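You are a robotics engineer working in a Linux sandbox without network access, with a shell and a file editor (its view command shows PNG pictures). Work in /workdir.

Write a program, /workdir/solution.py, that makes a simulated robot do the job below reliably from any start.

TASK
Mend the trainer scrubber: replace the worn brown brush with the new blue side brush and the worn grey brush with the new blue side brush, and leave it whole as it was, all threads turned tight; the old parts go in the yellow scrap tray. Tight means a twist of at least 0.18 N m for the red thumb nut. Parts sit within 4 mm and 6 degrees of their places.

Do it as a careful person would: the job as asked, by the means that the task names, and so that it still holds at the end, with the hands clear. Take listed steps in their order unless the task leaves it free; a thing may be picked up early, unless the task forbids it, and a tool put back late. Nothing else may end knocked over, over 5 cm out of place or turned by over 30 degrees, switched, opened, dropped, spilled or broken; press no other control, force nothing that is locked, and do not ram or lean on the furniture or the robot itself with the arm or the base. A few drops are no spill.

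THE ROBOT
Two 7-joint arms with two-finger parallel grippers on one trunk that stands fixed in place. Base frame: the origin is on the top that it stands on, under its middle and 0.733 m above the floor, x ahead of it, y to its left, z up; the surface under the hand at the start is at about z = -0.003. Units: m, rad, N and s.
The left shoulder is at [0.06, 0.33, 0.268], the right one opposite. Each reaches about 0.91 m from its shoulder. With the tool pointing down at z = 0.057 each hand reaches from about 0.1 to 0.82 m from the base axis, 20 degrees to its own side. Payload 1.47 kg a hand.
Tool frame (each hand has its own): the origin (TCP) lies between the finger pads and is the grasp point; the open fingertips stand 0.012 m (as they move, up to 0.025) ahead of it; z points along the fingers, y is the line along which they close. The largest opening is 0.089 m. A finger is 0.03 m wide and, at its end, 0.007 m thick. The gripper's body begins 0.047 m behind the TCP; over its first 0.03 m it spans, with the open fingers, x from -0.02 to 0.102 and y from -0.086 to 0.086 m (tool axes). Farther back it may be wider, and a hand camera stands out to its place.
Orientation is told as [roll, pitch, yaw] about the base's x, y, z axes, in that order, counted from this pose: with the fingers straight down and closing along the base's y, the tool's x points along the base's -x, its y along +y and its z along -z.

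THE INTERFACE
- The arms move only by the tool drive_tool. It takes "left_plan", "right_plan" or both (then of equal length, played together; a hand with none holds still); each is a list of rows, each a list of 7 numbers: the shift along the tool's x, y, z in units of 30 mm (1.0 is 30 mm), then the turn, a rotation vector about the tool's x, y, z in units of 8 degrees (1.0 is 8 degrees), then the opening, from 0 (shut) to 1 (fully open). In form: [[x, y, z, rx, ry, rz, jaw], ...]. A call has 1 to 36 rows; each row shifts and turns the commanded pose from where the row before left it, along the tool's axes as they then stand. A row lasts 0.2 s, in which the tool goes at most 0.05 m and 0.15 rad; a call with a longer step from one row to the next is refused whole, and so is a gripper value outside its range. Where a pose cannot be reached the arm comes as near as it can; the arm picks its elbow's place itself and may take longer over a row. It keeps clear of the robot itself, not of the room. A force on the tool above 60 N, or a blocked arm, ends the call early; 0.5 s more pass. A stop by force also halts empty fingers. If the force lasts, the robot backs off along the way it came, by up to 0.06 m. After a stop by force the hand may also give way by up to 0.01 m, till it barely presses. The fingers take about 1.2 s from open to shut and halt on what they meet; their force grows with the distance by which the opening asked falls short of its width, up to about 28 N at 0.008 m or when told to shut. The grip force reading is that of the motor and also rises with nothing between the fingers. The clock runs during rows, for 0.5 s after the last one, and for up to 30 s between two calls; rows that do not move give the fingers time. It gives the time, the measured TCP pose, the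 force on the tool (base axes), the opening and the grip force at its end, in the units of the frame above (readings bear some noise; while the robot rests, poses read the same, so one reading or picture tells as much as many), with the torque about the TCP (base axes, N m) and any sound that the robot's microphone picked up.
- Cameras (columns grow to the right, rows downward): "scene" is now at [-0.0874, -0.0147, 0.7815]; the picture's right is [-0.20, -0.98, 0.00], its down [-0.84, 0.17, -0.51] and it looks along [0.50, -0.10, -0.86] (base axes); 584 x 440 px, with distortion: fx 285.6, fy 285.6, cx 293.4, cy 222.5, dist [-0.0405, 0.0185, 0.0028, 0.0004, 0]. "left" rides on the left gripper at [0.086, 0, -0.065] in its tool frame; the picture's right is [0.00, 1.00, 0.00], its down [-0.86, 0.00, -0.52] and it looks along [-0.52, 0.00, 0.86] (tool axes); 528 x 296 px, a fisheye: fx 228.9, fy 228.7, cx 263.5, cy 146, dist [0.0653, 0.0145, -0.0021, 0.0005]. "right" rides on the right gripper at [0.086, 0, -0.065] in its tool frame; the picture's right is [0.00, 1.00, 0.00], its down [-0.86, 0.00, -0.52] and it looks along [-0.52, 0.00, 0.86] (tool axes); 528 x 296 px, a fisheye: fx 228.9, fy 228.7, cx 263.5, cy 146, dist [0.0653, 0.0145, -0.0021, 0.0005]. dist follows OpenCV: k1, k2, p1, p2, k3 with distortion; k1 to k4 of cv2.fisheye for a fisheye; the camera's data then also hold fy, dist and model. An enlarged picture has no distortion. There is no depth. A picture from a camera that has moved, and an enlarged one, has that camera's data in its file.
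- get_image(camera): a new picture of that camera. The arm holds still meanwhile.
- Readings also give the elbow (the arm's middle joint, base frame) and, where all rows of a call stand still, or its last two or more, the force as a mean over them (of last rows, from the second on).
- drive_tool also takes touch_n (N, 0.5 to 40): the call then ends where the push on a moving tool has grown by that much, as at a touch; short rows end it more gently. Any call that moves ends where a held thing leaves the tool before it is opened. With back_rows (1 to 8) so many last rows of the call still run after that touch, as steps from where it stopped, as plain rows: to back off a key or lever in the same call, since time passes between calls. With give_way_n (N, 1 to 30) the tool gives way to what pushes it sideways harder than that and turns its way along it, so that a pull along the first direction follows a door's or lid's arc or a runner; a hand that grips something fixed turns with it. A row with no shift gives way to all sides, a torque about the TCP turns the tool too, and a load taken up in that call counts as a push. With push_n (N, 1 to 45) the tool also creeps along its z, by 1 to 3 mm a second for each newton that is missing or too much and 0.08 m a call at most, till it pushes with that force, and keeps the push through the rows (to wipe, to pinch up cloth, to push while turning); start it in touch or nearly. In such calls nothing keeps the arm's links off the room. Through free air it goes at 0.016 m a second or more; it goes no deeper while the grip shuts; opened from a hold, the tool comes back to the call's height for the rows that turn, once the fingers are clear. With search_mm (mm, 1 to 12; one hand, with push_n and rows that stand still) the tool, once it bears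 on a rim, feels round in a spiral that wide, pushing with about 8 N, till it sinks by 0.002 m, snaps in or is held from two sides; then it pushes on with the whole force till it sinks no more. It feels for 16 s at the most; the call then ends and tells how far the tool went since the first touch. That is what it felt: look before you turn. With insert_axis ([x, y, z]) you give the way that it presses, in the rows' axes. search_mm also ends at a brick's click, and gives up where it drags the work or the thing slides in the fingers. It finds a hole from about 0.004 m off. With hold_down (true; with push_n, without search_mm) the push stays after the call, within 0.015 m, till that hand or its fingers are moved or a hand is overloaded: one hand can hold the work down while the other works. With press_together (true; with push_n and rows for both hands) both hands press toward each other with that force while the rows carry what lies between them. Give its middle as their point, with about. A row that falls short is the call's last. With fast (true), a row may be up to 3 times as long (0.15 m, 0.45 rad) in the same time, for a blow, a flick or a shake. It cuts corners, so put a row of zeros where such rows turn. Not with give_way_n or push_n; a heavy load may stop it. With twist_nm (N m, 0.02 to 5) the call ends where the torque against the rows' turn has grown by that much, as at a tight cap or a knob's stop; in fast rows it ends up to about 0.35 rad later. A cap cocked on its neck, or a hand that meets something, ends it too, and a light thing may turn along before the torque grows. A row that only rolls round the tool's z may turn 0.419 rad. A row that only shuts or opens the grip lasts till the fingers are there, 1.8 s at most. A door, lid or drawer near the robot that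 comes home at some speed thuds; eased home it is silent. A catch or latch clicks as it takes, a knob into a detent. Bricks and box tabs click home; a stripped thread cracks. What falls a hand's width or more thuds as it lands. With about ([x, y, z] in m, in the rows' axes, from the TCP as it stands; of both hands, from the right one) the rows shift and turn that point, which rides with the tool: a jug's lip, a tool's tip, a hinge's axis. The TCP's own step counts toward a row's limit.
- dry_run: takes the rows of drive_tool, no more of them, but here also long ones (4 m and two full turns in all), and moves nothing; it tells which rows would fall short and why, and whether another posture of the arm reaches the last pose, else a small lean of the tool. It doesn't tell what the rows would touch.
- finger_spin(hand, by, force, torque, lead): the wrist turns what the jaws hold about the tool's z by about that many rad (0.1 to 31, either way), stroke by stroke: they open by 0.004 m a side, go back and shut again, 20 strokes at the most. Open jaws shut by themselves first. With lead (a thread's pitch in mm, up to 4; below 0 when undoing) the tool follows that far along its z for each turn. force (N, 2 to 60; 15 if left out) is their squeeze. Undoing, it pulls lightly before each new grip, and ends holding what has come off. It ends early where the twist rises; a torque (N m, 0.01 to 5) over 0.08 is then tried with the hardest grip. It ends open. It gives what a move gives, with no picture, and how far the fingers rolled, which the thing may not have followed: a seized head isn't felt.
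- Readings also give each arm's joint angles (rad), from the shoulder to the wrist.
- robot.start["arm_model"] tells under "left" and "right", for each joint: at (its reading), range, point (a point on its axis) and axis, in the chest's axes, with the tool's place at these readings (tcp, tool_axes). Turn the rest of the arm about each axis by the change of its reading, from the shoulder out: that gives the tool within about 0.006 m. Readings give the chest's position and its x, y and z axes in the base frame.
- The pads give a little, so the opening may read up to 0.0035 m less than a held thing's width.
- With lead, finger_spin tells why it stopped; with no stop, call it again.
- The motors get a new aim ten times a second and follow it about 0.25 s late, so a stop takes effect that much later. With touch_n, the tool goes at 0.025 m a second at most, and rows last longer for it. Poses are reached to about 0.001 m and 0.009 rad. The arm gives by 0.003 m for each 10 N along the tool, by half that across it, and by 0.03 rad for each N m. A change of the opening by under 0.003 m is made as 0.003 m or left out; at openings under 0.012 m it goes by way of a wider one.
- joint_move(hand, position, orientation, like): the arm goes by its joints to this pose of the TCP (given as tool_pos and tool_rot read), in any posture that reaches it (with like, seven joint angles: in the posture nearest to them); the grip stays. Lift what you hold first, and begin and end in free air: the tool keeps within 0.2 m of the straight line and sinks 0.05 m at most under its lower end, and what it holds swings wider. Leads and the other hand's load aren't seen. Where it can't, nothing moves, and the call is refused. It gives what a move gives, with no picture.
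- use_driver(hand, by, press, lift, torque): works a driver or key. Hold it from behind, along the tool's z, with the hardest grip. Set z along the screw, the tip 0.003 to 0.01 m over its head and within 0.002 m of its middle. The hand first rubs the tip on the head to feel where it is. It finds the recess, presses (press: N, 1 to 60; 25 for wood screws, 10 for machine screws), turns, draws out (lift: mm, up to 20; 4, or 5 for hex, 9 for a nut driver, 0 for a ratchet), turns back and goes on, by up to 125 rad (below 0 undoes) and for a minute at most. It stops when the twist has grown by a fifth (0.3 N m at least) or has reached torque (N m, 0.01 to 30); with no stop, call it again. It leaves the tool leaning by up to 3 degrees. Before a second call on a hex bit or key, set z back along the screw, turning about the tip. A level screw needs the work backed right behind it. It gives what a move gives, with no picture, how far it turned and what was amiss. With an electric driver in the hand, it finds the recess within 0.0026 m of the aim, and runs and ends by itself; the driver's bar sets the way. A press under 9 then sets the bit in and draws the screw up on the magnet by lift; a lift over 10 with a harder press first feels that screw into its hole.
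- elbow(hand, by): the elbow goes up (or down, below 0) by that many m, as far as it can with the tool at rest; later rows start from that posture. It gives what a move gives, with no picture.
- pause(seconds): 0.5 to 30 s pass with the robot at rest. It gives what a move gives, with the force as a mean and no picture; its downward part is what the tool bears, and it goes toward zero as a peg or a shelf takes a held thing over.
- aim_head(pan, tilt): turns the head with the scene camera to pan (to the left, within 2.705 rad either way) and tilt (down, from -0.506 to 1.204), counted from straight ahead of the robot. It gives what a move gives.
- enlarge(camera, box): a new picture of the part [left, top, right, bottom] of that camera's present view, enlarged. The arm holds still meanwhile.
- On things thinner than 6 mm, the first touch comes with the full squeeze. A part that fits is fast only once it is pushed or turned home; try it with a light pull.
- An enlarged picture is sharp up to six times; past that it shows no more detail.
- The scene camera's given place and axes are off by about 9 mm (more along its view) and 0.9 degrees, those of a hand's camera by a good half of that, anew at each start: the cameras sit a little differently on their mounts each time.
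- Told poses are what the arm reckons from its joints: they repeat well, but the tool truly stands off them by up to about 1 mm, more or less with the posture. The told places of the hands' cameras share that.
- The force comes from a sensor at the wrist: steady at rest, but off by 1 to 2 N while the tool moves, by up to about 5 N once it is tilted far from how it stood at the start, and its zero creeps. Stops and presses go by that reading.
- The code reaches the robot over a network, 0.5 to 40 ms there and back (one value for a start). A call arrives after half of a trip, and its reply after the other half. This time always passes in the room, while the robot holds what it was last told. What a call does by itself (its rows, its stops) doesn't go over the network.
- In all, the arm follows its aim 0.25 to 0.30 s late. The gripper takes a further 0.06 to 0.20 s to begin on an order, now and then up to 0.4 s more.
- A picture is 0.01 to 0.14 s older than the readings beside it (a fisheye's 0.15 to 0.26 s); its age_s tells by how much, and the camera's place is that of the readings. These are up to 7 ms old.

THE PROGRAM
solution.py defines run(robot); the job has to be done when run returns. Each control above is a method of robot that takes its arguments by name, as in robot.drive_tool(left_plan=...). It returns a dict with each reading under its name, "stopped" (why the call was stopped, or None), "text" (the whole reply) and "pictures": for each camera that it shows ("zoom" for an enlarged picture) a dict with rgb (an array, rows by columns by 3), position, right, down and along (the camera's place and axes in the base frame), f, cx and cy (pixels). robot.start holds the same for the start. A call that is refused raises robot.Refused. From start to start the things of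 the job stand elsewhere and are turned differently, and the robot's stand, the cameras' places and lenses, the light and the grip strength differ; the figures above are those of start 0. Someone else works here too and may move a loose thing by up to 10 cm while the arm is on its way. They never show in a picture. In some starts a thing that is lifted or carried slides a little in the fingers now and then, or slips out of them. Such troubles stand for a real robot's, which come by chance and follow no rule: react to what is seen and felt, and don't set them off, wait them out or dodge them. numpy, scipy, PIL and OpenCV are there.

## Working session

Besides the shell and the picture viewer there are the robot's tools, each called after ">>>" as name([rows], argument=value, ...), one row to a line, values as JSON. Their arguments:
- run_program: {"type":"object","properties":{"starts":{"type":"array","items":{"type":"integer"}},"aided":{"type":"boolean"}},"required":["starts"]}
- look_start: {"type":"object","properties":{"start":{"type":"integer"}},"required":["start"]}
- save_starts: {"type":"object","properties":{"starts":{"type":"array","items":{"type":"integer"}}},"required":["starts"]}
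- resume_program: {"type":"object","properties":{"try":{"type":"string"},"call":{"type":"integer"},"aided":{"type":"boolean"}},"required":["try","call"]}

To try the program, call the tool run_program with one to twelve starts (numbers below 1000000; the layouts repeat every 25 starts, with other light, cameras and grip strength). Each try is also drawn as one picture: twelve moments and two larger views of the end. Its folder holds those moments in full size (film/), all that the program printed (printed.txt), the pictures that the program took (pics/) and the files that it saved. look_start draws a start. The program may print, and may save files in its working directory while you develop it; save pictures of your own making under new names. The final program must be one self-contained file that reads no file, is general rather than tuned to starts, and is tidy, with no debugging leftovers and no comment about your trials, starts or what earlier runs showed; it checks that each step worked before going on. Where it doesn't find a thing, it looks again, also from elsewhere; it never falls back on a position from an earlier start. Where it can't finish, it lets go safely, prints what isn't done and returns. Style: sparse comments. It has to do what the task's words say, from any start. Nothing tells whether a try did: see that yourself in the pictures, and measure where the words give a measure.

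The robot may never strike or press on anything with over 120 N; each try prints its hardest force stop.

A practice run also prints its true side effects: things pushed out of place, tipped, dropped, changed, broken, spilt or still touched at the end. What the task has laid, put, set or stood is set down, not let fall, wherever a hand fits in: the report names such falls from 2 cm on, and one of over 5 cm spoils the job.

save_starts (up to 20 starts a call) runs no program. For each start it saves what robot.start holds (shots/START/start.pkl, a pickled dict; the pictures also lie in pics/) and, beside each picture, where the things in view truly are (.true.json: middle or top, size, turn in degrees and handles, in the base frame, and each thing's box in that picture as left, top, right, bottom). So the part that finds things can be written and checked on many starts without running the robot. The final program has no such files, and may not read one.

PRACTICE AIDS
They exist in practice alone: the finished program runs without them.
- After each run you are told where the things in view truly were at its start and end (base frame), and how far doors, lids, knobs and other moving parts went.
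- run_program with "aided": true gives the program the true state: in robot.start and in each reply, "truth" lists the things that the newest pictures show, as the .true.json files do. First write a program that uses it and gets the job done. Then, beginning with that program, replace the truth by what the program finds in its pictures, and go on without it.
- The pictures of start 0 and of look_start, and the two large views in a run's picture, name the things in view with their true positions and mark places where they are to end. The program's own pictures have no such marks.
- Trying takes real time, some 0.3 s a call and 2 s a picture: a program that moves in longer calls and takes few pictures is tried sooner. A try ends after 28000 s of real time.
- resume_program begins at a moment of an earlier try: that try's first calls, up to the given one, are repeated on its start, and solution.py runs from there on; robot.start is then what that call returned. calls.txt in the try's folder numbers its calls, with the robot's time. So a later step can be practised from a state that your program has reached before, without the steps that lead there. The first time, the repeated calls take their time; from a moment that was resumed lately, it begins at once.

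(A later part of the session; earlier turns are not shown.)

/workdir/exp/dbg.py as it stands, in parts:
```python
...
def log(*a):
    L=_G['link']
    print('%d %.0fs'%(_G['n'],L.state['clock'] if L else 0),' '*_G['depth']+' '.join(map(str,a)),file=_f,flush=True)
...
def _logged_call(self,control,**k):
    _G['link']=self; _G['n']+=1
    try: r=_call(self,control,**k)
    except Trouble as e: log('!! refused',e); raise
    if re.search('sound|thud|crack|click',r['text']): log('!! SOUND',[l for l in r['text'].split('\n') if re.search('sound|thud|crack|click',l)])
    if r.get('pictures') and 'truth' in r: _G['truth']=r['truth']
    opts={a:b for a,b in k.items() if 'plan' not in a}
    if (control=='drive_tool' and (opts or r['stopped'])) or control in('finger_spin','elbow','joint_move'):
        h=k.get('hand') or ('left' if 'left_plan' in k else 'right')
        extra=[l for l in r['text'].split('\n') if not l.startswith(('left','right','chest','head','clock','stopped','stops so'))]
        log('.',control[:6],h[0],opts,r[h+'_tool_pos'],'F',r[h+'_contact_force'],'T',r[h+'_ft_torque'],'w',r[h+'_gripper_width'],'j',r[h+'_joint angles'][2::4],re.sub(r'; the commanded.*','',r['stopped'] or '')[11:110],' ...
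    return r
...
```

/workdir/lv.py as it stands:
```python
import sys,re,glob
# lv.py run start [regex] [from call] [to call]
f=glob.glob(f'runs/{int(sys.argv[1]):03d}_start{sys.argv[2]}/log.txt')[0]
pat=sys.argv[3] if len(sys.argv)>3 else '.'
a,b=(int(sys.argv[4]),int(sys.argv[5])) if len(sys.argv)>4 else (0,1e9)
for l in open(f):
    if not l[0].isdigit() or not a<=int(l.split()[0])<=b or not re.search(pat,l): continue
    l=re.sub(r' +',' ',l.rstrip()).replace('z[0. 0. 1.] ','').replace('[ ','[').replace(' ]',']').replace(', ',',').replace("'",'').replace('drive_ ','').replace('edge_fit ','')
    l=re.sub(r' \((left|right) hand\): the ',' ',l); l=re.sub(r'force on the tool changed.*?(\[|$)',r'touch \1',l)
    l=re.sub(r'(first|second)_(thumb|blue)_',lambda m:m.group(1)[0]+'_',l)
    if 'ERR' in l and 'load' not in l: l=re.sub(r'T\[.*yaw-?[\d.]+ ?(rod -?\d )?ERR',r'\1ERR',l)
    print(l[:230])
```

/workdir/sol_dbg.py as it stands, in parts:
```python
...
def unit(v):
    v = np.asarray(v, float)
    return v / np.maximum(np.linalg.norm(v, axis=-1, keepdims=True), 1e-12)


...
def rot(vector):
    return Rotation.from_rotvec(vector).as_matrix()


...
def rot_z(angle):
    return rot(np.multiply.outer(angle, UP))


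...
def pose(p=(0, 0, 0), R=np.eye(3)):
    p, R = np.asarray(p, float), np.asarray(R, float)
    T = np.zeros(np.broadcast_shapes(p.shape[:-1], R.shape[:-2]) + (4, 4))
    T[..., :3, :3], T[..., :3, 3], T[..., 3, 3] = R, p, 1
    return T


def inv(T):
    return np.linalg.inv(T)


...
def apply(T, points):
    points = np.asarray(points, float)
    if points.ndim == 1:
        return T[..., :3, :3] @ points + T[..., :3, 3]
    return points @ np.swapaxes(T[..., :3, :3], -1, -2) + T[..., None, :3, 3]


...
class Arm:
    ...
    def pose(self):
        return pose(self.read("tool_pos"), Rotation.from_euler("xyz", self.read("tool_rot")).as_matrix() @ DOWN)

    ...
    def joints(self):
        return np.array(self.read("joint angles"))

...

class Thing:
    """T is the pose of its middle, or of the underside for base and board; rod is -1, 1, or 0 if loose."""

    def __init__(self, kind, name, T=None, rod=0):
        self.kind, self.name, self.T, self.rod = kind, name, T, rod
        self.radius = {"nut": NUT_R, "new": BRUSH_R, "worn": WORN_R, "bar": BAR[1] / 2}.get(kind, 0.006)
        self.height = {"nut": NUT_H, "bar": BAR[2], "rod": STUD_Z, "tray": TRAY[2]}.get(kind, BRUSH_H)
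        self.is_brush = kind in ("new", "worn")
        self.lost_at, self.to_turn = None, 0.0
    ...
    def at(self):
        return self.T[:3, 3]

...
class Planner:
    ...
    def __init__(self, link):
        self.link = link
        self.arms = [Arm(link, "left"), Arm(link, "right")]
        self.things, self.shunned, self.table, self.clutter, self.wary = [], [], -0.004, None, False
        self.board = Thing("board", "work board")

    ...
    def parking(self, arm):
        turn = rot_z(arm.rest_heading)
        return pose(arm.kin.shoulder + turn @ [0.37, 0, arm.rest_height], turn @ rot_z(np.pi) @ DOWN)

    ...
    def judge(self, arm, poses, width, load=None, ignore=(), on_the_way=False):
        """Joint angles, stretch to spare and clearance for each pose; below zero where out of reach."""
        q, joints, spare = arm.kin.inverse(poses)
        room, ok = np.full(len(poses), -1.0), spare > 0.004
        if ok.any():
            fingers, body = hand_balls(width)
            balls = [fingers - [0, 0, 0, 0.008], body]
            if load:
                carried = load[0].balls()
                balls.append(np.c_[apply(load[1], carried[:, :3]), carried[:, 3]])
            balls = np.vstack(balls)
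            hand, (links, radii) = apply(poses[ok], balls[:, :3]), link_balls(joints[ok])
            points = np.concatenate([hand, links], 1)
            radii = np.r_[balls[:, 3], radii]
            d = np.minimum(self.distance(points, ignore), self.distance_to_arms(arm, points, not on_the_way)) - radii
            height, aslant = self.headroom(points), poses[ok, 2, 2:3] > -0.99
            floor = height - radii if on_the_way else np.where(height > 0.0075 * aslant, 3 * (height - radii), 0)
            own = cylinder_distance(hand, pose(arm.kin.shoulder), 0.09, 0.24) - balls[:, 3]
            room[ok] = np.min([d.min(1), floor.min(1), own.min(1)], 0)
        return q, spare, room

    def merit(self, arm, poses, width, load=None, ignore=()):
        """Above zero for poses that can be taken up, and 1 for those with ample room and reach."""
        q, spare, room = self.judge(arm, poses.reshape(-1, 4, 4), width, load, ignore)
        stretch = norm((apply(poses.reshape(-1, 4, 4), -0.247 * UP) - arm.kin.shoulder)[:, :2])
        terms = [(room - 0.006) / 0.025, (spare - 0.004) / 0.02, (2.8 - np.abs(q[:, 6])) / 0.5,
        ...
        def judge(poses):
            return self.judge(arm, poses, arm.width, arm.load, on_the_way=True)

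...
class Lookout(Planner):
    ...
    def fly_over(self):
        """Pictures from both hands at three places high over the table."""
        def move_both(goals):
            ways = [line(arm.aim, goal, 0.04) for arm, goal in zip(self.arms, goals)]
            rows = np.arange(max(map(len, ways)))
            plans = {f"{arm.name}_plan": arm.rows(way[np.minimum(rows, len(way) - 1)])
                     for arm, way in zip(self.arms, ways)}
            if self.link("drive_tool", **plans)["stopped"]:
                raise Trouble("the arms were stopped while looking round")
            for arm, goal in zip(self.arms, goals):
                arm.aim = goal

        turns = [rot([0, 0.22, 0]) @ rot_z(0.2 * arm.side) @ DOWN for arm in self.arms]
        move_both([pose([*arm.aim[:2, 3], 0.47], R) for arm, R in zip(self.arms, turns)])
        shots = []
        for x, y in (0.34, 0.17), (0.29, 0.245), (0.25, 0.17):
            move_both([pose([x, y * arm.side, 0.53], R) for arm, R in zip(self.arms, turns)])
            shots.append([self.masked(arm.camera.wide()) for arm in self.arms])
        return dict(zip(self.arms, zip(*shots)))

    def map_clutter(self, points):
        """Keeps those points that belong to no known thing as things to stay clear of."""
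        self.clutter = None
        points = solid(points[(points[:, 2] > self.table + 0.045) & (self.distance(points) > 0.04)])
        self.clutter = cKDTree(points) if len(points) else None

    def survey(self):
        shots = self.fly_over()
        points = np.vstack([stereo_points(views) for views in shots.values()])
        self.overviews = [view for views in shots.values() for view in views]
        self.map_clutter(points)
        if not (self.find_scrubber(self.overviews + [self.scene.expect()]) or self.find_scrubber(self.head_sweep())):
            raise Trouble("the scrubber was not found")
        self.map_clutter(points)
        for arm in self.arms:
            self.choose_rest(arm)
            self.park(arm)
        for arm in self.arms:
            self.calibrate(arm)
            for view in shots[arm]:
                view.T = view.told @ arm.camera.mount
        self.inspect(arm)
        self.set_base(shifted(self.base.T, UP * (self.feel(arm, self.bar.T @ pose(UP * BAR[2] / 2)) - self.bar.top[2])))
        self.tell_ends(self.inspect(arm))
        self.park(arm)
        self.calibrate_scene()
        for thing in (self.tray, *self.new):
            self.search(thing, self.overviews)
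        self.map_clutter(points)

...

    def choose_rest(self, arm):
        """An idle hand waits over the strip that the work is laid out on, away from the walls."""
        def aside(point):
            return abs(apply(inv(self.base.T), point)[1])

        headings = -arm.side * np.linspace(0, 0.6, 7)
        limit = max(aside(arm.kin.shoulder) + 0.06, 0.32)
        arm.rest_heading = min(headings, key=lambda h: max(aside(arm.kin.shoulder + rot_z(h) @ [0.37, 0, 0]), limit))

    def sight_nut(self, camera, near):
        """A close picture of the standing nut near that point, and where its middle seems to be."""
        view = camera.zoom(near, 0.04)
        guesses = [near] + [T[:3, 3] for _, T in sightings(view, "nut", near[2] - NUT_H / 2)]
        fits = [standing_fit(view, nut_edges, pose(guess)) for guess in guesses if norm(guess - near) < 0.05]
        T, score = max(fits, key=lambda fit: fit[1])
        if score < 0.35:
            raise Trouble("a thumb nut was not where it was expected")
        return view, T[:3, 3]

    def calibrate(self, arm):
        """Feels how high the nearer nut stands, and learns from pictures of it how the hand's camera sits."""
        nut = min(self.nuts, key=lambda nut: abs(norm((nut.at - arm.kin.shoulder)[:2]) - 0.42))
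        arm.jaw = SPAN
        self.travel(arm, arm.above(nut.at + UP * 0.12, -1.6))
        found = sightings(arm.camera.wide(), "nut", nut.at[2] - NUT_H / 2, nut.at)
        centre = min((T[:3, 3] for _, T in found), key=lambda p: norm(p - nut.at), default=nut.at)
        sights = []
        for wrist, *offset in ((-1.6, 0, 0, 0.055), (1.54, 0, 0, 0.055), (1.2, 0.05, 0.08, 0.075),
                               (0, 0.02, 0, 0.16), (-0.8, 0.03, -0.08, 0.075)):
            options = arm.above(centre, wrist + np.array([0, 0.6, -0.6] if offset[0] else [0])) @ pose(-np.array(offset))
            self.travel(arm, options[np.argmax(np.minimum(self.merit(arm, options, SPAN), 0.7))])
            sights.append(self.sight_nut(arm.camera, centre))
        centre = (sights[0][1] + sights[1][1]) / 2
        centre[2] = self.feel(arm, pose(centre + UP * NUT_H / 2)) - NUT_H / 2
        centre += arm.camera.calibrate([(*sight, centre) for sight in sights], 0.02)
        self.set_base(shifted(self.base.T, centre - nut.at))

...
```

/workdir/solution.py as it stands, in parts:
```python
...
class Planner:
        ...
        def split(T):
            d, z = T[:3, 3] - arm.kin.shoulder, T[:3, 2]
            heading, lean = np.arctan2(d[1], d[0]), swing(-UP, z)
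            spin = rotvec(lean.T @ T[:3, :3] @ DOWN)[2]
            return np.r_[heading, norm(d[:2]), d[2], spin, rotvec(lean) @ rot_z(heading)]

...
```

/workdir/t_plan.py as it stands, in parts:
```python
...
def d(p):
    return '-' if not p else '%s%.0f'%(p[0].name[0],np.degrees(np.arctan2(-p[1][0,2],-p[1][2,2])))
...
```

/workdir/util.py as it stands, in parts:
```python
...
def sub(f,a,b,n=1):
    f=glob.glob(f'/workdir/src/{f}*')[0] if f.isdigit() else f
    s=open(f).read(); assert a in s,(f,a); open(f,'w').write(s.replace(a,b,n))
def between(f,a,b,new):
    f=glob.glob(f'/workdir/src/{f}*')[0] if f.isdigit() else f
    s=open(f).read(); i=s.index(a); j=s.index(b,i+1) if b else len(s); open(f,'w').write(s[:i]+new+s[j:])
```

```bash
cd /workdir; python - <<'E'
from util import *
sub('60','rot([0, 0.22, 0])','rot([0, 0.3, 0])')
sub('60','''        for x, y in (0.34, 0.17), (0.29, 0.245), (0.25, 0.17):
            move_both([pose([x, y * arm.side, 0.53], R)''','''        for x, y, z in (0.385, 0.17, 0.51), (0.34, 0.245, 0.53), (0.3, 0.165, 0.53):
            move_both([pose([x, y * arm.side, z], R)''')
sub('60','''        self.map_clutter(points)
        for arm in self.arms:
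            self.choose_rest(arm)''','''        self.map_clutter(points)
        self.find_walls()
        for arm in self.arms:
            self.choose_rest(arm)''')
between('60','    def choose_rest','    def sight_nut','''    def find_walls(self):
        """Where the room rises beside the work, a bare wall may stand nearer still, even next to a shoulder."""
        for normal in np.outer([1, -1], self.base.T[:3, 1]) if self.clutter else ():
            far = self.clutter.data @ normal
            far = far[far > self.base.at @ normal + 0.5]
            if len(far) > 40:
                shoulder = max(arm.kin.shoulder @ normal for arm in self.arms)
                self.walls.append((normal, max(np.percentile(far, 10) - 0.12, shoulder + 0.13)))

    def choose_rest(self, arm):
        """An idle hand waits over the strip that the work is laid out on, away from the walls."""
        def aside(point):
            return abs(apply(inv(self.base.T), point)[1])

        limit = max(aside(arm.kin.shoulder) + 0.02, 0.32)
        arm.rest_heading = min(-arm.side * np.linspace(0, 0.6, 13),
                               key=lambda h: max(aside(arm.kin.shoulder + rot_z(h) @ [REST_REACH, 0, 0]), limit))

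''')
sub('60','[:2]) - 0.42))','[:2]) - 0.5))')
sub('50','''class Thing:''','''REST_REACH = 0.45


class Thing:''')
sub('50','turn @ [0.37, 0, arm.rest_height]','turn @ [REST_REACH, 0, arm.rest_height]')
sub('50','''        self.things, self.shunned, self.table, self.clutter, self.wary = [], [], -0.004, None, False
''','''        self.things, self.walls, self.shunned = [], [], []
        self.table, self.clutter, self.wary = -0.004, None, False
''')
sub('50','''            room[ok] = np.min([d.min(1), floor.min(1), own.min(1)], 0)
''','''            room[ok] = np.min([d.min(1), floor.min(1), own.min(1)], 0)
        for normal, offset in self.walls:
            # An upper arm that leans back may be swung to either side.
            swung = 0.17 * np.maximum(-q[:, 1], 0) * (1 - (unit((joints[:, 4] - joints[:, 0])[:, :2]) @ normal[:2]) ** 2)
            room = np.minimum(room, 2 * (offset - joints[:, 3] @ normal - 0.1 - swung))
            room = np.minimum(room, offset - np.maximum(poses[:, :3, 3] @ normal, joints[:, 5] @ normal) - 0.05)
''')
E
sed -i "s/    if r.get('pictures') and 'truth' in r/    if 'leant' in r['text']: log('!! LEANT',[l for l in r['text'].split('\\\\n') if 'leant' in l])\n    M=_G.get('m')\n    for n,o in (M.walls if M else ()):\n        for a in M.arms:\n            g=o-np.array(a.read('elbow'))@n-0.1\n            if g<_G.get('gap',0.025)-0.003: _G['gap']=g; log('!! WALLGAP',a.name,round(g,3),a.joints[:3])\n    if _G['n']<12 and control=='drive_tool': log('ELB',r['left_elbow'],r['right_elbow'])\n    if r.get('pictures') and 'truth' in r/" exp/dbg.py; echo "_trace(Lookout,'find_walls',lambda r,s:(_G.__setitem__('m',s),s.walls)[1])" >> exp/dbg.py; cat t_plan.py | head -40
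```

```text
from util import *
load_src(globals())
K={'silver tie bar':'bar'}
class R:
    Refused=KeyError
def world(s):
    r=R(); r.start=pickle.load(open(f'shots/{s}/start.pkl','rb')); M=Mender(Link(r)); t=truth(s); i=0
    for x in t:
        T=pose(x.get('centre',x.get('top')),rot_z(np.radians(x['yaw'])))
        if 'base' in x['name']: M.set_base(shifted(T,-UP*STUD_Z/2)); M.board.T=M.base.T@pose([-.01,.01,-.012])
        if x['name']=='scrap tray': M.tray.T=shifted(T,UP*0.016)
        if 'blue' in x['name']: M.new[i].T=T@pose(R=rot_z(-np.pi/2)@rot([0,-np.pi/2,0])) if x['tilt']>45 else T; i+=1
        if 'leaflet' in x['name'] and x['tilt']<5: M.clutter=cKDTree(apply(T,[(a,b*0.09,b*0.13) for a in np.linspace(-.21,.21,30) for b in np.linspace(-1,1,20)]))
    M.overviews=[M.scene.expect()]
    for a in M.arms: M.choose_rest(a)
    return M
def d(p):
    return '-' if not p else '%s%.0f'%(p[0].name[0],np.degrees(np.arctan2(-p[1][0,2],-p[1][2,2])))
if __name__=='__main__':
  for s in list(range(23))+[24]:
    t0=time.time(); M=world(s); o=[]
    for n in M.nuts+[M.bar]:
        p=M.plan(n,M.free_spots(n)); w,tool=M.reach_for(p[0],n,p[1],M.free_spots(n)); n.T=tool@inv(p[1]); n.rod=0; o.append(d(p)+'(%.2f,%.2f)'%tuple(apply(inv(M.base.T),n.at)[:2]))
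    for r,w,n in zip((-1,1),M.worn,M.new):
        p=M.plan(w,M.tray_spots(w)); o.append('W'+d(p)); w.rod=0
        if p: ww,tool=M.reach_for(p[0],w,p[1],M.tray_spots(w)); w.T=tool@inv(p[1]); o.append('%.2f'%ww)
        else: w.T=None
        for flip in (0,1)[:1+(not n.upright)]:
            if flip: n.T=n.T@pose(R=rot([np.pi,0,0]))
            p=M.plan(n,(M.seat(n,r)[None],0),True); o.append('N'+d(p))
            if not p: p=M.plan(n,M.free_spots(n)); o[-1]+=d(p)
            if not p: p=M.plan(n,M.free_spots(n,True)); o[-1]+=d(p)
        n.T=M.seat(n,r); n.rod=r
    print(s,*o,'%.0fs'%(time.time()-t0))
```

```bash
cd /workdir; python - <<'E'
from util import *
sub('t_plan.py','''    for a in M.arms: M.choose_rest(a)''','''    n=M.base.T[:3,1]; M.walls=[(n,max(M.base.at@n+0.45,max(a.kin.shoulder@n for a in M.arms)+0.13))]
    for a in M.arms: M.choose_rest(a)''')
sub('t_plan.py','''o.append(d(p)+'(%.2f,%.2f)'%tuple(apply(inv(M.base.T),n.at)[:2]))''','o.append(d(p))')
sub('t_plan.py','''print(s,*o,''','''print(s,[(round(float(a.rest_heading),2),round(float(M.judge(a,M.parking(a)[None],0.08)[2][0]),3)) for a in M.arms],*o,''')
E
python t_plan.py
```

```text
0 [(-0.05, 0.219), (0.0, 0.07)] r-0 l-0 l-0 Wr-0 1.00 N-r30 Wl-0 0.99 N-r15 4s
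1 [(-0.0, 0.219), (0.0, 0.062)] r-0 l-0 l-0 Wl-0 1.00 N-l90 N-l90 Wl-0 0.98 Nr-0 4s
2 [(-0.05, 0.074), (0.0, 0.219)] r-0 l-0 r-0 Wr30 1.00 Nr-0 Wl30 0.85 Nl-0 3s
3 [(-0.1, 0.219), (0.0, 0.089)] l-0 r-0 l-0 Wl-0 0.99 N-r-15 Wl-0 0.96 N-l-15 5s
4 [(-0.0, 0.091), (0.1, 0.22)] l-0 r-0 r-0 Wl40 0.99 Nl-0 Wl40 0.70 N-r-55 N-l-45 7s
5 [(-0.55, 0.083), (0.0, 0.219)] r-0 r-0 l-0 Wr-0 1.00 N--r-90 N-r90 Wr-0 1.00 Nr-0 5s
6 [(-0.1, 0.219), (0.0, 0.088)] r-0 l-0 l-0 Wr-15 1.00 N-r15 Wl-0 1.00 Nr-0 5s
7 [(-0.0, 0.083), (0.05, 0.219)] l-0 l-0 r-0 Wl15 0.99 Nr-0 Wr30 0.88 Nr-0 3s
8 [(-0.55, 0.091), (0.0, 0.219)] r-0 r-0 r-0 Wr-0 1.00 Nr-0 Wr-0 0.99 Nl-0 2s
9 [(-0.0, 0.22), (0.0, 0.062)] l-0 l-0 l-0 Wl-0 1.00 N-l15 Wl-0 1.00 Nr-0 4s
10 [(-0.0, 0.072), (0.1, 0.219)] l-0 l-0 r-0 Wl15 0.88 Nl-0 Wl30 0.91 Nr-0 3s
11 [(-0.1, 0.059), (0.0, 0.219)] r-0 r-0 r-0 Wr40 0.79 Nl-0 Wr50 0.58 Nr-0 4s
12 [(-0.0, 0.169), (0.0, 0.18)] r-0 l-0 r-0 Wr-15 1.00 N-l-15 Wl-0 0.99 Nl-0 3s
13 [(-0.0, 0.09), (0.1, 0.22)] l-0 r-0 r-0 Wl40 0.96 Nl-0 Wl50 0.28 Nl-0 3s
14 [(-0.05, 0.22), (0.0, 0.068)] l-0 r-0 l-0 Wr-0 1.00 N--l-90 N-l-45 Wl-0 1.00 Nl-0 6s
15 [(-0.0, 0.07), (0.05, 0.219)] r-0 r-0 r-0 Wl15 0.88 Nl-0 Wl30 0.71 Nr-0 3s
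16 [(-0.0, 0.062), (0.0, 0.22)] l-0 l-0 r-0 Wr40 0.68 Nl-0 Wl50 0.71 Nr-0 4s
17 [(-0.5, 0.102), (0.0, 0.219)] r-0 r-0 r-0 Wr-0 1.00 Nr-0 Wr-0 0.98 Nr-0 2s
18 [(-0.0, 0.076), (0.0, 0.22)] r-0 l-0 r-0 Wr30 0.93 Nl-0 Wl50 0.99 Nl-0 3s
19 [(-0.0, 0.219), (0.0, 0.219)] l-0 l-0 r-0 Wr-0 1.00 Nl-0 Wl-0 1.00 Nl-0 2s
20 [(-0.0, 0.081), (0.05, 0.22)] r-0 l-0 r-0 Wr30 0.99 Nr-0 Wl30 0.99 Nr-0 3s
21 [(-0.1, 0.067), (0.0, 0.219)] r-0 l-0 r-0 Wr30 0.88 Nl-0 Wl50 0.79 N-l-55 N-r55 6s
22 [(-0.0, 0.22), (0.0, 0.207)] r-0 l-0 l-0 Wr-0 1.00 Nl-0 Wl-0 1.00 Nl-0 2s
24 [(-0.05, 0.057), (0.0, 0.22)] r-0 l-0 r-0 Wr40 0.88 Nl-0 Wl50 0.86 Nl-0 4s
```

```bash
cd /workdir; cat src/*.py exp/dbg.py > solution.py; python -c "import solution"; rm -f log.txt; cat > bang.py <<'E'
import sys,glob,re
for f in sorted(glob.glob(f'/workdir/runs/{int(sys.argv[1]):03d}_*/log.txt')):
    out,last=[],None
    for l in open(f):
        if '!!' in l:
            n=l.split()[0]; w=l.split('!! ')[1].strip()
            key=(n,w.split(' ',1)[-1])
            if key!=last: out.append(n+' '+w[:int(sys.argv[2]) if len(sys.argv)>2 else 75])
            last=key
    print(f.split('/')[-2][4:],'|'.join(out[:14]),len(out))
E
```

```text
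(no output)
```

>>> run_program(starts=[11,46,34,31,40,10,20,43], aided=true)

```text
start 11: the program ran to its end; ended at 900 s after 566 calls; force stops 0; side effects: none; picture: runs/024_start11/film.png
truly, at the start (base frame, m): trainer scrubber base middle [0.498, -0.042, 0.08], turned -6.0 degrees; silver tie bar middle [0.498, -0.042, 0.134], turned -6.0 degrees; blue side brush middle [0.29, -0.121, 0.056], turned -18.0 degrees; blue side brush middle [0.31, 0.034, 0.056], turned -6.0 degrees; red thumb nut middle [0.426, -0.034, 0.151], turned 35.0 degrees; red thumb nut middle [0.569, -0.05, 0.151], turned 25.0 degrees; worn brown brush middle [0.426, -0.034, 0.074], turned -6.0 degrees; worn grey brush middle [0.569, -0.05, 0.074], turned -6.0 degrees; scrap tray top [0.883, -0.068, -0.003], turned 12.0 degrees
truly, at the end (base frame, m): trainer scrubber base middle [0.457, -0.041, 0.08], turned -13.0 degrees; silver tie bar middle [0.461, -0.2, 0.001], turned -6.0 degrees; blue side brush middle [0.387, -0.024, 0.074], turned -27.0 degrees; blue side brush middle [0.527, -0.058, 0.074], turned -61.0 degrees; red thumb nut middle [0.173, -0.003, 0.002], turned 114.0 degrees; red thumb nut middle [0.338, 0.157, 0.002], turned -126.0 degrees; worn brown brush middle [0.872, -0.121, 0.048], turned 22.0 degrees; worn grey brush middle [0.849, -0.025, 0.048], turned -92.0 degrees; scrap tray top [0.883, -0.068, -0.003], turned 12.0 degrees; scrubber leaflet middle [0.626, 0.22, 0.126], turned -12.0 degrees
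Stopped: the second blue brush does not sit in its place. Not done: fit the second blue brush; put the tie bar back; screw the first thumb nut on tight; screw the second thumb nut on tight.

start 46: the program ran to its end; ended at 957 s after 596 calls; force stops 0; side effects: none; picture: runs/024_start46/film.png
truly, at the start (base frame, m): trainer scrubber base middle [0.471, -0.031, 0.081], turned -6.0 degrees; silver tie bar middle [0.471, -0.031, 0.135], turned -6.0 degrees; blue side brush middle [0.243, -0.095, 0.057], turned 52.0 degrees; blue side brush middle [0.351, -0.203, 0.022], turned -2.0 degrees; red thumb nut middle [0.399, -0.024, 0.152], turned 22.0 degrees; red thumb nut middle [0.543, -0.039, 0.151], turned -6.0 degrees; worn brown brush middle [0.399, -0.024, 0.075], turned -6.0 degrees; worn grey brush middle [0.543, -0.039, 0.075], turned -6.0 degrees; scrap tray top [0.848, -0.053, -0.001], turned 1.0 degrees
truly, at the end (base frame, m): trainer scrubber base middle [0.471, -0.031, 0.081], turned -6.0 degrees; silver tie bar middle [0.471, -0.031, 0.135], turned -5.0 degrees; blue side brush middle [0.4, -0.024, 0.075], turned 81.0 degrees; blue side brush middle [0.542, -0.038, 0.075], turned 39.0 degrees; red thumb nut middle [0.399, -0.024, 0.151], turned 104.0 degrees; red thumb nut middle [0.543, -0.038, 0.151], turned -96.0 degrees; worn brown brush middle [0.827, -0.105, 0.049], turned -74.0 degrees; worn grey brush middle [0.825, -0.007, 0.049], turned -43.0 degrees; scrap tray top [0.848, -0.053, -0.001], turned 1.0 degrees; scrubber leaflet middle [0.605, 0.238, 0.127], turned -6.0 degrees
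The scrubber is mended.

start 34: the program ran to its end; ended at 1034 s after 636 calls; force stops 0; side effects: none; picture: runs/024_start34/film.png
truly, at the start (base frame, m): trainer scrubber base middle [0.495, -0.01, 0.078], turned 179.0 degrees; silver tie bar middle [0.495, -0.01, 0.132], turned 179.0 degrees; blue side brush middle [0.743, 0.083, 0.054], turned 69.0 degrees; blue side brush middle [0.676, -0.029, 0.054], turned 156.0 degrees; red thumb nut middle [0.567, -0.012, 0.148], turned 179.0 degrees; red thumb nut middle [0.423, -0.009, 0.15], turned -49.0 degrees; worn brown brush middle [0.567, -0.012, 0.072], turned 179.0 degrees; worn grey brush middle [0.423, -0.009, 0.072], turned 179.0 degrees; scrap tray top [0.154, -0.027, -0.004], turned 178.0 degrees; scrubber work board middle [0.505, -0.02, -0.002], turned 179.0 degrees; yellow scrap tray middle [0.154, -0.027, 0.012], turned 178.0 degrees
truly, at the end (base frame, m): trainer scrubber base middle [0.494, -0.011, 0.078], turned 179.0 degrees; silver tie bar middle [0.495, -0.012, 0.132], turned 179.0 degrees; blue side brush middle [0.422, -0.009, 0.072], turned 57.0 degrees; blue side brush middle [0.566, -0.014, 0.072], turned 164.0 degrees; red thumb nut middle [0.566, -0.013, 0.148], turned 120.0 degrees; red thumb nut middle [0.422, -0.01, 0.148], turned 102.0 degrees; worn brown brush middle [0.153, -0.079, 0.046], turned 133.0 degrees; worn grey brush middle [0.156, 0.022, 0.046], turned 163.0 degrees; scrap tray top [0.154, -0.027, -0.004], turned 178.0 degrees
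The scrubber is mended.

start 31: the program ran to its end; ended at 916 s after 583 calls; force stops 0; side effects: none; picture: runs/024_start31/film.png
truly, at the start (base frame, m): trainer scrubber base middle [0.515, -0.064, 0.081], turned 174.0 degrees; silver tie bar middle [0.515, -0.064, 0.135], turned 174.0 degrees; blue side brush middle [0.73, 0.015, 0.057], turned 48.0 degrees; blue side brush middle [0.703, -0.138, 0.057], turned 174.0 degrees; red thumb nut middle [0.587, -0.071, 0.152], turned 48.0 degrees; red thumb nut middle [0.443, -0.056, 0.152], turned -151.0 degrees; worn brown brush middle [0.587, -0.071, 0.075], turned 174.0 degrees; worn grey brush middle [0.443, -0.056, 0.075], turned 174.0 degrees; scrap tray top [0.161, -0.055, -0.002], turned 179.0 degrees; scrubber leaflet middle [0.471, -0.333, 0.127], turned 176.0 degrees; scrubber work board middle [0.524, -0.075, 0.0], turned 174.0 degrees; yellow scrap tray middle [0.161, -0.055, 0.014], turned 179.0 degrees
truly, at the end (base frame, m): trainer scrubber base middle [0.515, -0.064, 0.081], turned 174.0 degrees; silver tie bar middle [0.515, -0.064, 0.135], turned 174.0 degrees; blue side brush middle [0.444, -0.056, 0.075], turned 18.0 degrees; blue side brush middle [0.587, -0.071, 0.075], turned -173.0 degrees; red thumb nut middle [0.587, -0.071, 0.151], turned 143.0 degrees; red thumb nut middle [0.443, -0.056, 0.151], turned -105.0 degrees; worn brown brush middle [0.163, -0.003, 0.049], turned -120.0 degrees; worn grey brush middle [0.157, -0.108, 0.049], turned 163.0 degrees; scrap tray top [0.161, -0.055, -0.002], turned 179.0 degrees; scrubber leaflet middle [0.471, -0.333, 0.127], turned 176.0 degrees
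The scrubber is mended.

start 40: the program ran to its end; ended at 939 s after 577 calls; force stops 0; side effects: none; picture: runs/024_start40/film.png
truly, at the start (base frame, m): trainer scrubber base middle [0.466, 0.042, 0.081], turned 5.0 degrees; silver tie bar middle [0.466, 0.042, 0.135], turned 5.0 degrees; blue side brush middle [0.229, -0.068, 0.057], turned 112.0 degrees; blue side brush middle [0.268, 0.035, 0.057], turned -75.0 degrees; red thumb nut middle [0.394, 0.037, 0.151], turned 5.0 degrees; red thumb nut middle [0.538, 0.048, 0.153], turned -118.0 degrees; worn brown brush middle [0.394, 0.037, 0.075], turned 5.0 degrees; worn grey brush middle [0.538, 0.048, 0.075], turned 5.0 degrees; scrap tray top [0.826, 0.112, -0.002], turned 19.0 degrees; scrubber work board middle [0.455, 0.051, 0.0], turned 5.0 degrees; scrubber leaflet middle [0.49, 0.489, 0.119], turned -1.0 degrees
truly, at the end (base frame, m): trainer scrubber base middle [0.466, 0.042, 0.081], turned 5.0 degrees; silver tie bar middle [0.465, 0.042, 0.135], turned 5.0 degrees; blue side brush middle [0.394, 0.036, 0.075], turned 148.0 degrees; blue side brush middle [0.538, 0.048, 0.075], turned -91.0 degrees; red thumb nut middle [0.394, 0.037, 0.151], turned -78.0 degrees; red thumb nut middle [0.538, 0.048, 0.151], turned 20.0 degrees; worn brown brush middle [0.789, 0.151, 0.049], turned -27.0 degrees; worn grey brush middle [0.844, 0.063, 0.049], turned -42.0 degrees; scrap tray top [0.826, 0.112, -0.002], turned 19.0 degrees; scrubber leaflet middle [0.49, 0.49, 0.119], turned -1.0 degrees
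The scrubber is mended.

start 10: the program ran to its end; ended at 962 s after 576 calls; force stops 0; side effects: none; picture: runs/024_start10/film.png
truly, at the start (base frame, m): trainer scrubber base middle [0.414, 0.026, 0.083], turned 6.0 degrees; silver tie bar middle [0.414, 0.026, 0.137], turned 6.0 degrees; blue side brush middle [0.208, -0.094, 0.059], turned -8.0 degrees; blue side brush middle [0.265, 0.016, 0.059], turned -109.0 degrees; red thumb nut middle [0.342, 0.019, 0.154], turned 67.0 degrees; red thumb nut middle [0.485, 0.034, 0.154], turned -163.0 degrees; worn brown brush middle [0.342, 0.019, 0.077], turned 6.0 degrees; worn grey brush middle [0.485, 0.034, 0.077], turned 6.0 degrees; scrap tray top [0.804, 0.103, 0.0], turned 5.0 degrees; scrubber work board middle [0.403, 0.035, 0.002], turned 6.0 degrees
truly, at the end (base frame, m): trainer scrubber base middle [0.412, 0.026, 0.083], turned 7.0 degrees; silver tie bar middle [0.413, 0.025, 0.137], turned 7.0 degrees; blue side brush middle [0.484, 0.034, 0.077], turned 40.0 degrees; blue side brush middle [0.341, 0.018, 0.077], turned 132.0 degrees; red thumb nut middle [0.341, 0.017, 0.153], turned -27.0 degrees; red thumb nut middle [0.484, 0.034, 0.153], turned -139.0 degrees; worn brown brush middle [0.777, 0.151, 0.051], turned 155.0 degrees; worn grey brush middle [0.808, 0.053, 0.051], turned -39.0 degrees; scrap tray top [0.804, 0.103, 0.0], turned 5.0 degrees
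The scrubber is mended.

start 20: the program ran to its end; ended at 929 s after 584 calls; force stops 0; side effects: none; picture: runs/024_start20/film.png
truly, at the start (base frame, m): trainer scrubber base middle [0.403, 0.035, 0.078], turned 3.0 degrees; silver tie bar middle [0.403, 0.035, 0.132], turned 3.0 degrees; blue side brush middle [0.193, -0.04, 0.054], turned 89.0 degrees; blue side brush middle [0.187, 0.101, 0.054], turned 107.0 degrees; red thumb nut middle [0.331, 0.031, 0.149], turned -108.0 degrees; red thumb nut middle [0.475, 0.039, 0.148], turned 3.0 degrees; worn brown brush middle [0.331, 0.031, 0.072], turned 3.0 degrees; worn grey brush middle [0.475, 0.039, 0.072], turned 3.0 degrees; scrap tray top [0.789, 0.054, -0.004], turned -16.0 degrees; scrubber work board middle [0.392, 0.045, -0.002], turned 3.0 degrees
truly, at the end (base frame, m): trainer scrubber base middle [0.403, 0.035, 0.078], turned 3.0 degrees; silver tie bar middle [0.403, 0.034, 0.132], turned 3.0 degrees; blue side brush middle [0.332, 0.031, 0.072], turned 62.0 degrees; blue side brush middle [0.476, 0.039, 0.072], turned 93.0 degrees; red thumb nut middle [0.331, 0.031, 0.148], turned -90.0 degrees; red thumb nut middle [0.475, 0.039, 0.148], turned -86.0 degrees; worn brown brush middle [0.772, 0.006, 0.046], turned -62.0 degrees; worn grey brush middle [0.803, 0.1, 0.046], turned 29.0 degrees; scrap tray top [0.789, 0.054, -0.004], turned -16.0 degrees
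The scrubber is mended.

start 43: the program ran to its end; ended at 966 s after 582 calls; force stops 0; side effects: none; picture: runs/024_start43/film.png
truly, at the start (base frame, m): trainer scrubber base middle [0.465, 0.018, 0.077], turned 0.0 degrees; silver tie bar middle [0.465, 0.018, 0.131], turned 0.0 degrees; blue side brush middle [0.249, -0.122, 0.041], turned 116.0 degrees; blue side brush middle [0.468, -0.076, 0.053], turned -72.0 degrees; red thumb nut middle [0.393, 0.018, 0.147], turned 0.0 degrees; red thumb nut middle [0.537, 0.018, 0.149], turned -72.0 degrees; worn brown brush middle [0.393, 0.018, 0.071], turned 0.0 degrees; worn grey brush middle [0.537, 0.018, 0.071], turned 0.0 degrees; scrap tray top [0.835, 0.001, -0.005], turned -13.0 degrees; scrubber leaflet middle [0.55, 0.295, 0.123], turned -5.0 degrees; scrubber work board middle [0.455, 0.028, -0.003], turned 0.0 degrees
truly, at the end (base frame, m): trainer scrubber base middle [0.464, 0.018, 0.077], turned 1.0 degrees; silver tie bar middle [0.464, 0.018, 0.131], turned 1.0 degrees; blue side brush middle [0.391, 0.017, 0.071], turned -70.0 degrees; blue side brush middle [0.536, 0.018, 0.071], turned -37.0 degrees; red thumb nut middle [0.392, 0.017, 0.147], turned -39.0 degrees; red thumb nut middle [0.146, -0.002, -0.001], turned 111.0 degrees; worn brown brush middle [0.824, -0.047, 0.045], turned -13.0 degrees; worn grey brush middle [0.823, 0.055, 0.045], turned 47.0 degrees; scrap tray top [0.835, 0.001, -0.005], turned -13.0 degrees; scrubber work board middle [0.454, 0.028, -0.003], turned 0.0 degrees
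Stopped: there is no free place for the second thumb nut. Not done: screw the second thumb nut on tight.
```

```bash
cd /workdir; python bang.py 24; grep ELB runs/024_start11/log.txt
```

```text
start10 1 SOUND ['heard: thud']|25 WALLGAP left 0.018 [ 1.176 -0.178 -0.497]|101 WALLGAP left 0.013 [ 1.56  -0.206 -0.684] 3
start11 383 put_on the second blue brush does not sit in its place|419 put_on the second blue brush does not sit in its place|456 put_on the second blue brush does not sit in its place|493 put_on the second blue brush does not sit in its place|528 put_on the second blue brush does not sit in its place|563 put_on the second blue brush does not sit in its place 6
start20 25 WALLGAP left 0.021 [ 0.923 -0.182 -0.237] 1
start31 14 WALLGAP right 0.019 [ 0.998 -0.182 -0.429] 1
start34 14 WALLGAP right 0.014 [ 1.051 -0.18  -0.471]|537 pick_up the hand met something on its way down to the second thumb nut 2
start40 262 WALLGAP left 0.021 [ 1.171 -0.182 -0.319]|295 WALLGAP left -0.001 [ 1.552 -0.253 -0.646] 2
start43 143 SOUND ['heard: thud']|143 travel a part slipped out of the left hand|297 SOUND ['heard: thud']|297 travel a part slipped out of the left hand|573 travel there is no clear way for the right arm|574 travel there is no clear way for the right arm|574 carry the left hand finds no place for the second thumb nut|574 set_aside there is no free place for the second thumb nut|575 travel there is no clear way for the right arm|575 carry the left hand finds no place for the second thumb nut|575 set_aside there is no free place for the second thumb nut|576 travel there is no clear way for the right arm|576 carry the left hand finds no place for the second thumb nut|576 set_aside there is no free place for the second thumb nut 25
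start46  0
1 1s  ELB [0.112, 0.299, 0.5591] [0.0791, -0.367, 0.563]
2 2s  ELB [0.1269, 0.2991, 0.5559] [0.1239, -0.2901, 0.556]
6 5s  ELB [0.08, 0.339, 0.5648] [0.0851, -0.3559, 0.5631]
10 8s  ELB [0.0711, 0.336, 0.5649] [0.08, -0.352, 0.5641]
```

```bash
cd /workdir; python lv.py 24 11 'inspect =' | cut -c1-120 | head -9; python lv.py 24 11 '\. |measure|travel|stud' 366 420 | grep -v '> measure' | cut -c1-190 | head -40; echo; python lv.py 24 43 'travel|!!|\. |inspect|reach_round|tighten' 564 574 | cut -c1-170
```

```text
367 537s < stud_edges = (T[0.5697 -0.0497 0.0803] yaw-6.1,0.5599)
368 537s < hub_edges = (T[0.5195 -0.0729 0.2298] z[0.004 0.004 1.] yaw-156.2,0.153)
368 537s < hub_edges = (T[0.521 -0.0726 0.2293] z[0.01 0.006 1.] yaw-156.2,0.5287)
368 537s < measure_load = True T[0.0019 0.0001 0.0377] z[0.016 0. -1.] yaw-180.0ERR new [1. -0.6 1.3] yaw -76.2 tilt 1/0.7
372 544s . r {touch_n: 4} [0.5682,-0.0515,0.1825] F [1.4,0.0,-0.3] T [0.01,-0.05,-0.01] w 0.0544 j [-0.182,0.031] row 20 touch 
374 545s < hub_edges = (T[0.5704 -0.0504 0.1449] z[-0.008 -0.009 1.] yaw-156.2,0.5327)
374 545s < hub_edges = (T[0.5701 -0.0505 0.1448] z[-0.005 -0.008 1.] yaw-156.2,0.5395)
374 545s < measure_load = True T[0.0016 0.0001 0.0376] z[0.015 0.002 -1.] yaw-179.9ERR new [1.4 -0.4 0.9] yaw -76.2 tilt 1/0.7
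375 566s . r {push_n: 6,search_mm: 4} [0.5635,-0.0582,0.1126] F [-0.5,-0.5,8.0] T [-0.03,-0.09,-0.02] w 0.054 j [-0.157,0.028] [the right tool went since the first touch: [-0.005,-0.0079,-0.
376 567s . r {touch_n: 4} [0.5635,-0.0581,0.1127] F [3.5,0.4,0.1] T [0.07,-0.15,-0.02] w 0.054 j [-0.157,0.03] row 3 touch 
378 568s < hub_edges = (T[0.5655 -0.0576 0.0751] z[-0.003 -0.004 1.] yaw-156.6,0.4296)
378 568s < hub_edges = (T[0.5653 -0.0576 0.0751] z[-0.001 -0.003 1.] yaw-156.6,0.4335)
378 568s < measure_load = True T[0.0018 0.0002 0.0376] z[0.01 0. -1.] yaw-179.9ERR new [1.5 -0.6 1.1] yaw -75.6 tilt 0/0.3
378 568s < slide_on = T[0.5698 -0.0498 0.0743] yaw-6.1
378 568s > let_go right T[0.5698 -0.0498 0.0743] yaw-6.1
383 574s < hub_edges = (T[0.5652 -0.0576 0.0757] z[0.003 0.001 1.] yaw-6.1,0.5788)
383 574s < measure = True rod 0 ERR new [1.2 -0.6 1.7] yaw 74.9 tilt 0/0.2
385 577s > travel right T[0.4964 -0.0625 0.2398] z[0. 0. -1.] yaw83.9
388 580s < scrubber_edges = (T[0.4934 -0.0472 0.0058] yaw-7.4,0.4678)
389 580s < stud_edges = (T[0.4221 -0.0381 0.0803] yaw-7.4,0.4892)
390 580s < stud_edges = (T[0.5655 -0.0576 0.0803] yaw-7.4,0.5515)
390 580s < inspect = View ERR base [0.8 -0.9 0.3] yaw 0.2 tilt 0/0.0
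390 580s > pick_up s_brush right T[0. 0. 0.037] z[0. 0. -1.] yaw180.0 T[0.5653 -0.0576 0.1127] z[-0.003 -0.001 -1.] yaw23.9
390 580s > travel right T[0.5656 -0.0576 0.1927] z[-0.003 -0.001 -1.] yaw23.9
393 584s < hub_edges = (T[0.5651 -0.0574 0.076] z[0.006 0. 1.] yaw-6.1,0.5838)
393 584s < measure = True rod 1 ERR new [1.1 -0.4 2.] yaw 74.9 tilt 0/0.3
396 589s . r {touch_n: 4} [0.5657,-0.0576,0.1133] F [0.2,-0.2,0.3] T [0.04,0.03,-0.01] w 0.0844 j [-0.148,0.024]
398 597s . r {touch_n: 10} [0.5662,-0.0578,0.2581] F [0.2,-0.2,-0.1] T [0.04,0.04,-0.01] w 0.054 j [-0.147,0.047]
400 598s < hub_edges = (T[0.5663 -0.0579 0.2201] z[-0. -0.003 1.] yaw-156.4,0.4996)
400 598s < hub_edges = (T[0.5657 -0.0581 0.2198] z[0.003 -0.002 1.] yaw-156.4,0.5011)
400 598s < measure_load = True T[0. 0.0003 0.0377] z[-0.006 0. -1.] yaw-180.0ERR new [1.3 0.1 1.1] yaw -75.4 tilt 0/0.2
400 598s > slide_on right 1 T[0.5651 -0.0576 0.0743] yaw-7.8
400 598s > travel right T[0.5143 -0.078 0.2683] z[-0.005 -0.002 -1.] yaw22.2
403 601s < stud_edges = (T[0.5652 -0.0574 0.0803] yaw-7.8,0.5701)
404 601s < hub_edges = (T[0.5152 -0.0785 0.2314] z[-0.002 -0.001 1.] yaw-157.9,0.5246)
404 601s < hub_edges = (T[0.5148 -0.0786 0.2312] z[0.001 -0. 1.] yaw-157.9,0.531)
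404 601s < measure_load = True T[-0.0001 0.0001 0.0379] z[-0.005 0. -1.] yaw-180.0ERR new [1.2 -0.5 1.4] yaw -75.9 tilt 0/0.1
408 608s . r {touch_n: 4} [0.5655,-0.0574,0.1901] F [3.2,1.7,-1.4] T [0.23,-0.27,-0.01] w 0.054 j [-0.127,0.073] row 18 touch 
410 609s < hub_edges = (T[0.5651 -0.0576 0.1525] z[-0.004 -0.002 1.] yaw-157.9,0.5268)
410 609s < hub_edges = (T[0.5648 -0.0577 0.1524] z[-0.002 -0.001 1.] yaw-157.9,0.5279)

565 892s < nut_edges = (T[0.1457 -0.0026 -0.001] yaw-119.9,0.592)
565 892s < measure = True rod 0 ERR nut [0.7 -0.6 -0.] yaw 129.1 tilt 0/0.0
569 896s . l {touch_n: 4} [0.1455,-0.0022,0.0181] F [0.2,0.0,0.9] T [0.01,0.01,-0.02] w 0.0517 j [0.489,0.059]
571 899s . l {touch_n: 10} [0.1453,-0.0019,0.0413] F [0.1,-0.4,0.4] T [0.07,0.0,-0.01] w 0.0315 j [0.511,-0.028]
573 900s < nut_edges = (T[0.1456 -0.0021 0.0227] z[0.003 0.009 1.] yaw104.7,0.4785)
573 900s < nut_edges = (T[0.1458 -0.002 0.0226] z[0.004 0.007 1.] yaw104.7,0.5013)
573 900s < measure_load = True T[0.0001 -0.0003 0.0186] z[-0.003 -0. -1.] yaw180.0ERR nut [-0.4 -0.1 0.7] yaw -6.3 tilt 0/0.6
573 900s > slide_on left 1 T[0.5359 0.0181 0.1547] yaw0.9
573 900s > travel left T[0.4877 0.0445 0.204] z[-0.003 0.002 -1.] yaw-29.1
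573 900s > travel right T[0.5099 -0.3301 0.5482] z[0. 0. -1.] yaw-0.0 0.005
573 900s !! travel there is no clear way for the right arm
573 900s !! travel there is no clear way for the right arm
573 900s !! slide_on there is no clear way for the right arm
573 900s !! screw_on there is no clear way for the right arm
574 903s > travel left T[0.2637 0.0135 0.0598] z[-0.001 0.003 -1.] yaw-59.1
574 903s > travel right T[0.5099 -0.3301 0.5482] z[0. 0. -1.] yaw-0.0 0.005
574 903s !! travel there is no clear way for the right arm
574 903s !! travel there is no clear way for the right arm
574 903s > travel left T[0.2637 0.0135 0.0598] z[-0.001 0.003 -1.] yaw-59.1
574 903s > travel right T[0.5099 -0.3301 0.5482] z[0. 0. -1.] yaw-0.0 0.005
574 903s !! travel there is no clear way for the right arm
574 903s !! travel there is no clear way for the right arm
574 903s > travel left T[0.2637 0.0135 0.0598] z[-0.001 0.003 -1.] yaw-59.1
574 903s > travel right T[0.5099 -0.3301 0.5482] z[0. 0. -1.] yaw-0.0 0.005
574 903s !! travel there is no clear way for the right arm
574 903s !! travel there is no clear way for the right arm
574 903s > travel left T[0.2637 0.0135 0.0598] z[-0.001 0.003 -1.] yaw-59.1
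574 903s > travel right T[0.5099 -0.3301 0.5482] z[0. 0. -1.] yaw-0.0 0.005
574 903s !! travel there is no clear way for the right arm
574 903s !! travel there is no clear way for the right arm
574 903s > travel left T[0.2637 0.0135 0.0598] z[-0.001 0.003 -1.] yaw-59.1
574 903s > travel right T[0.5099 -0.3301 0.5482] z[0. 0. -1.] yaw-0.0 0.005
574 903s !! travel there is no clear way for the right arm
574 903s !! travel there is no clear way for the right arm
574 903s > travel left T[0.2637 0.0135 0.0598] z[-0.001 0.003 -1.] yaw-59.1
574 903s > travel right T[0.5099 -0.3301 0.5482] z[0. 0. -1.] yaw-0.0 0.005
574 903s !! travel there is no clear way for the right arm
574 903s !! travel there is no clear way for the right arm
574 903s > travel left T[0.2637 0.0135 0.0598] z[-0.001 0.003 -1.] yaw-59.1
574 903s > travel right T[0.5099 -0.3301 0.5482] z[0. 0. -1.] yaw-0.0 0.005
574 903s !! travel there is no clear way for the right arm
574 903s !! travel there is no clear way for the right arm
574 903s > travel left T[0.2637 0.0135 0.0598] z[-0.001 0.003 -1.] yaw-59.1
574 903s > travel right T[0.5099 -0.3301 0.5482] z[0. 0. -1.] yaw-0.0 0.005
574 903s !! travel there is no clear way for the right arm
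574 903s !! travel there is no clear way for the right arm
574 903s > travel left T[0.2637 0.0135 0.0598] z[-0.001 0.003 -1.] yaw-59.1
574 903s > travel right T[0.5099 -0.3301 0.5482] z[0. 0. -1.] yaw-0.0 0.005
574 903s !! travel there is no clear way for the right arm
574 903s !! travel there is no clear way for the right arm
574 903s > travel left T[0.2637 0.0135 0.0598] z[-0.001 0.003 -1.] yaw-59.1
574 903s > travel right T[0.5099 -0.3301 0.5482] z[0. 0. -1.] yaw-0.0 0.005
574 903s !! travel there is no clear way for the right arm
574 903s !! travel there is no clear way for the right arm
574 903s > travel left T[0.2637 0.0135 0.0598] z[-0.001 0.003 -1.] yaw-59.1
574 903s > travel right T[0.5099 -0.3301 0.5482] z[0. 0. -1.] yaw-0.0 0.005
574 903s !! travel there is no clear way for the right arm
574 903s !! travel there is no clear way for the right arm
574 903s > travel left T[0.2637 0.0135 0.0598] z[-0.001 0.003 -1.] yaw-59.1
574 903s > travel right T[0.5099 -0.3301 0.5482] z[0. 0. -1.] yaw-0.0 0.005
574 903s !! travel there is no clear way for the right arm
574 903s !! travel there is no clear way for the right arm
574 903s !! carry the left hand finds no place for the second thumb nut
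574 903s !! carry the left hand finds no place for the second thumb nut
574 903s !! set_aside there is no free place for the second thumb nut
574 903s !! recover there is no free place for the second thumb nut
```

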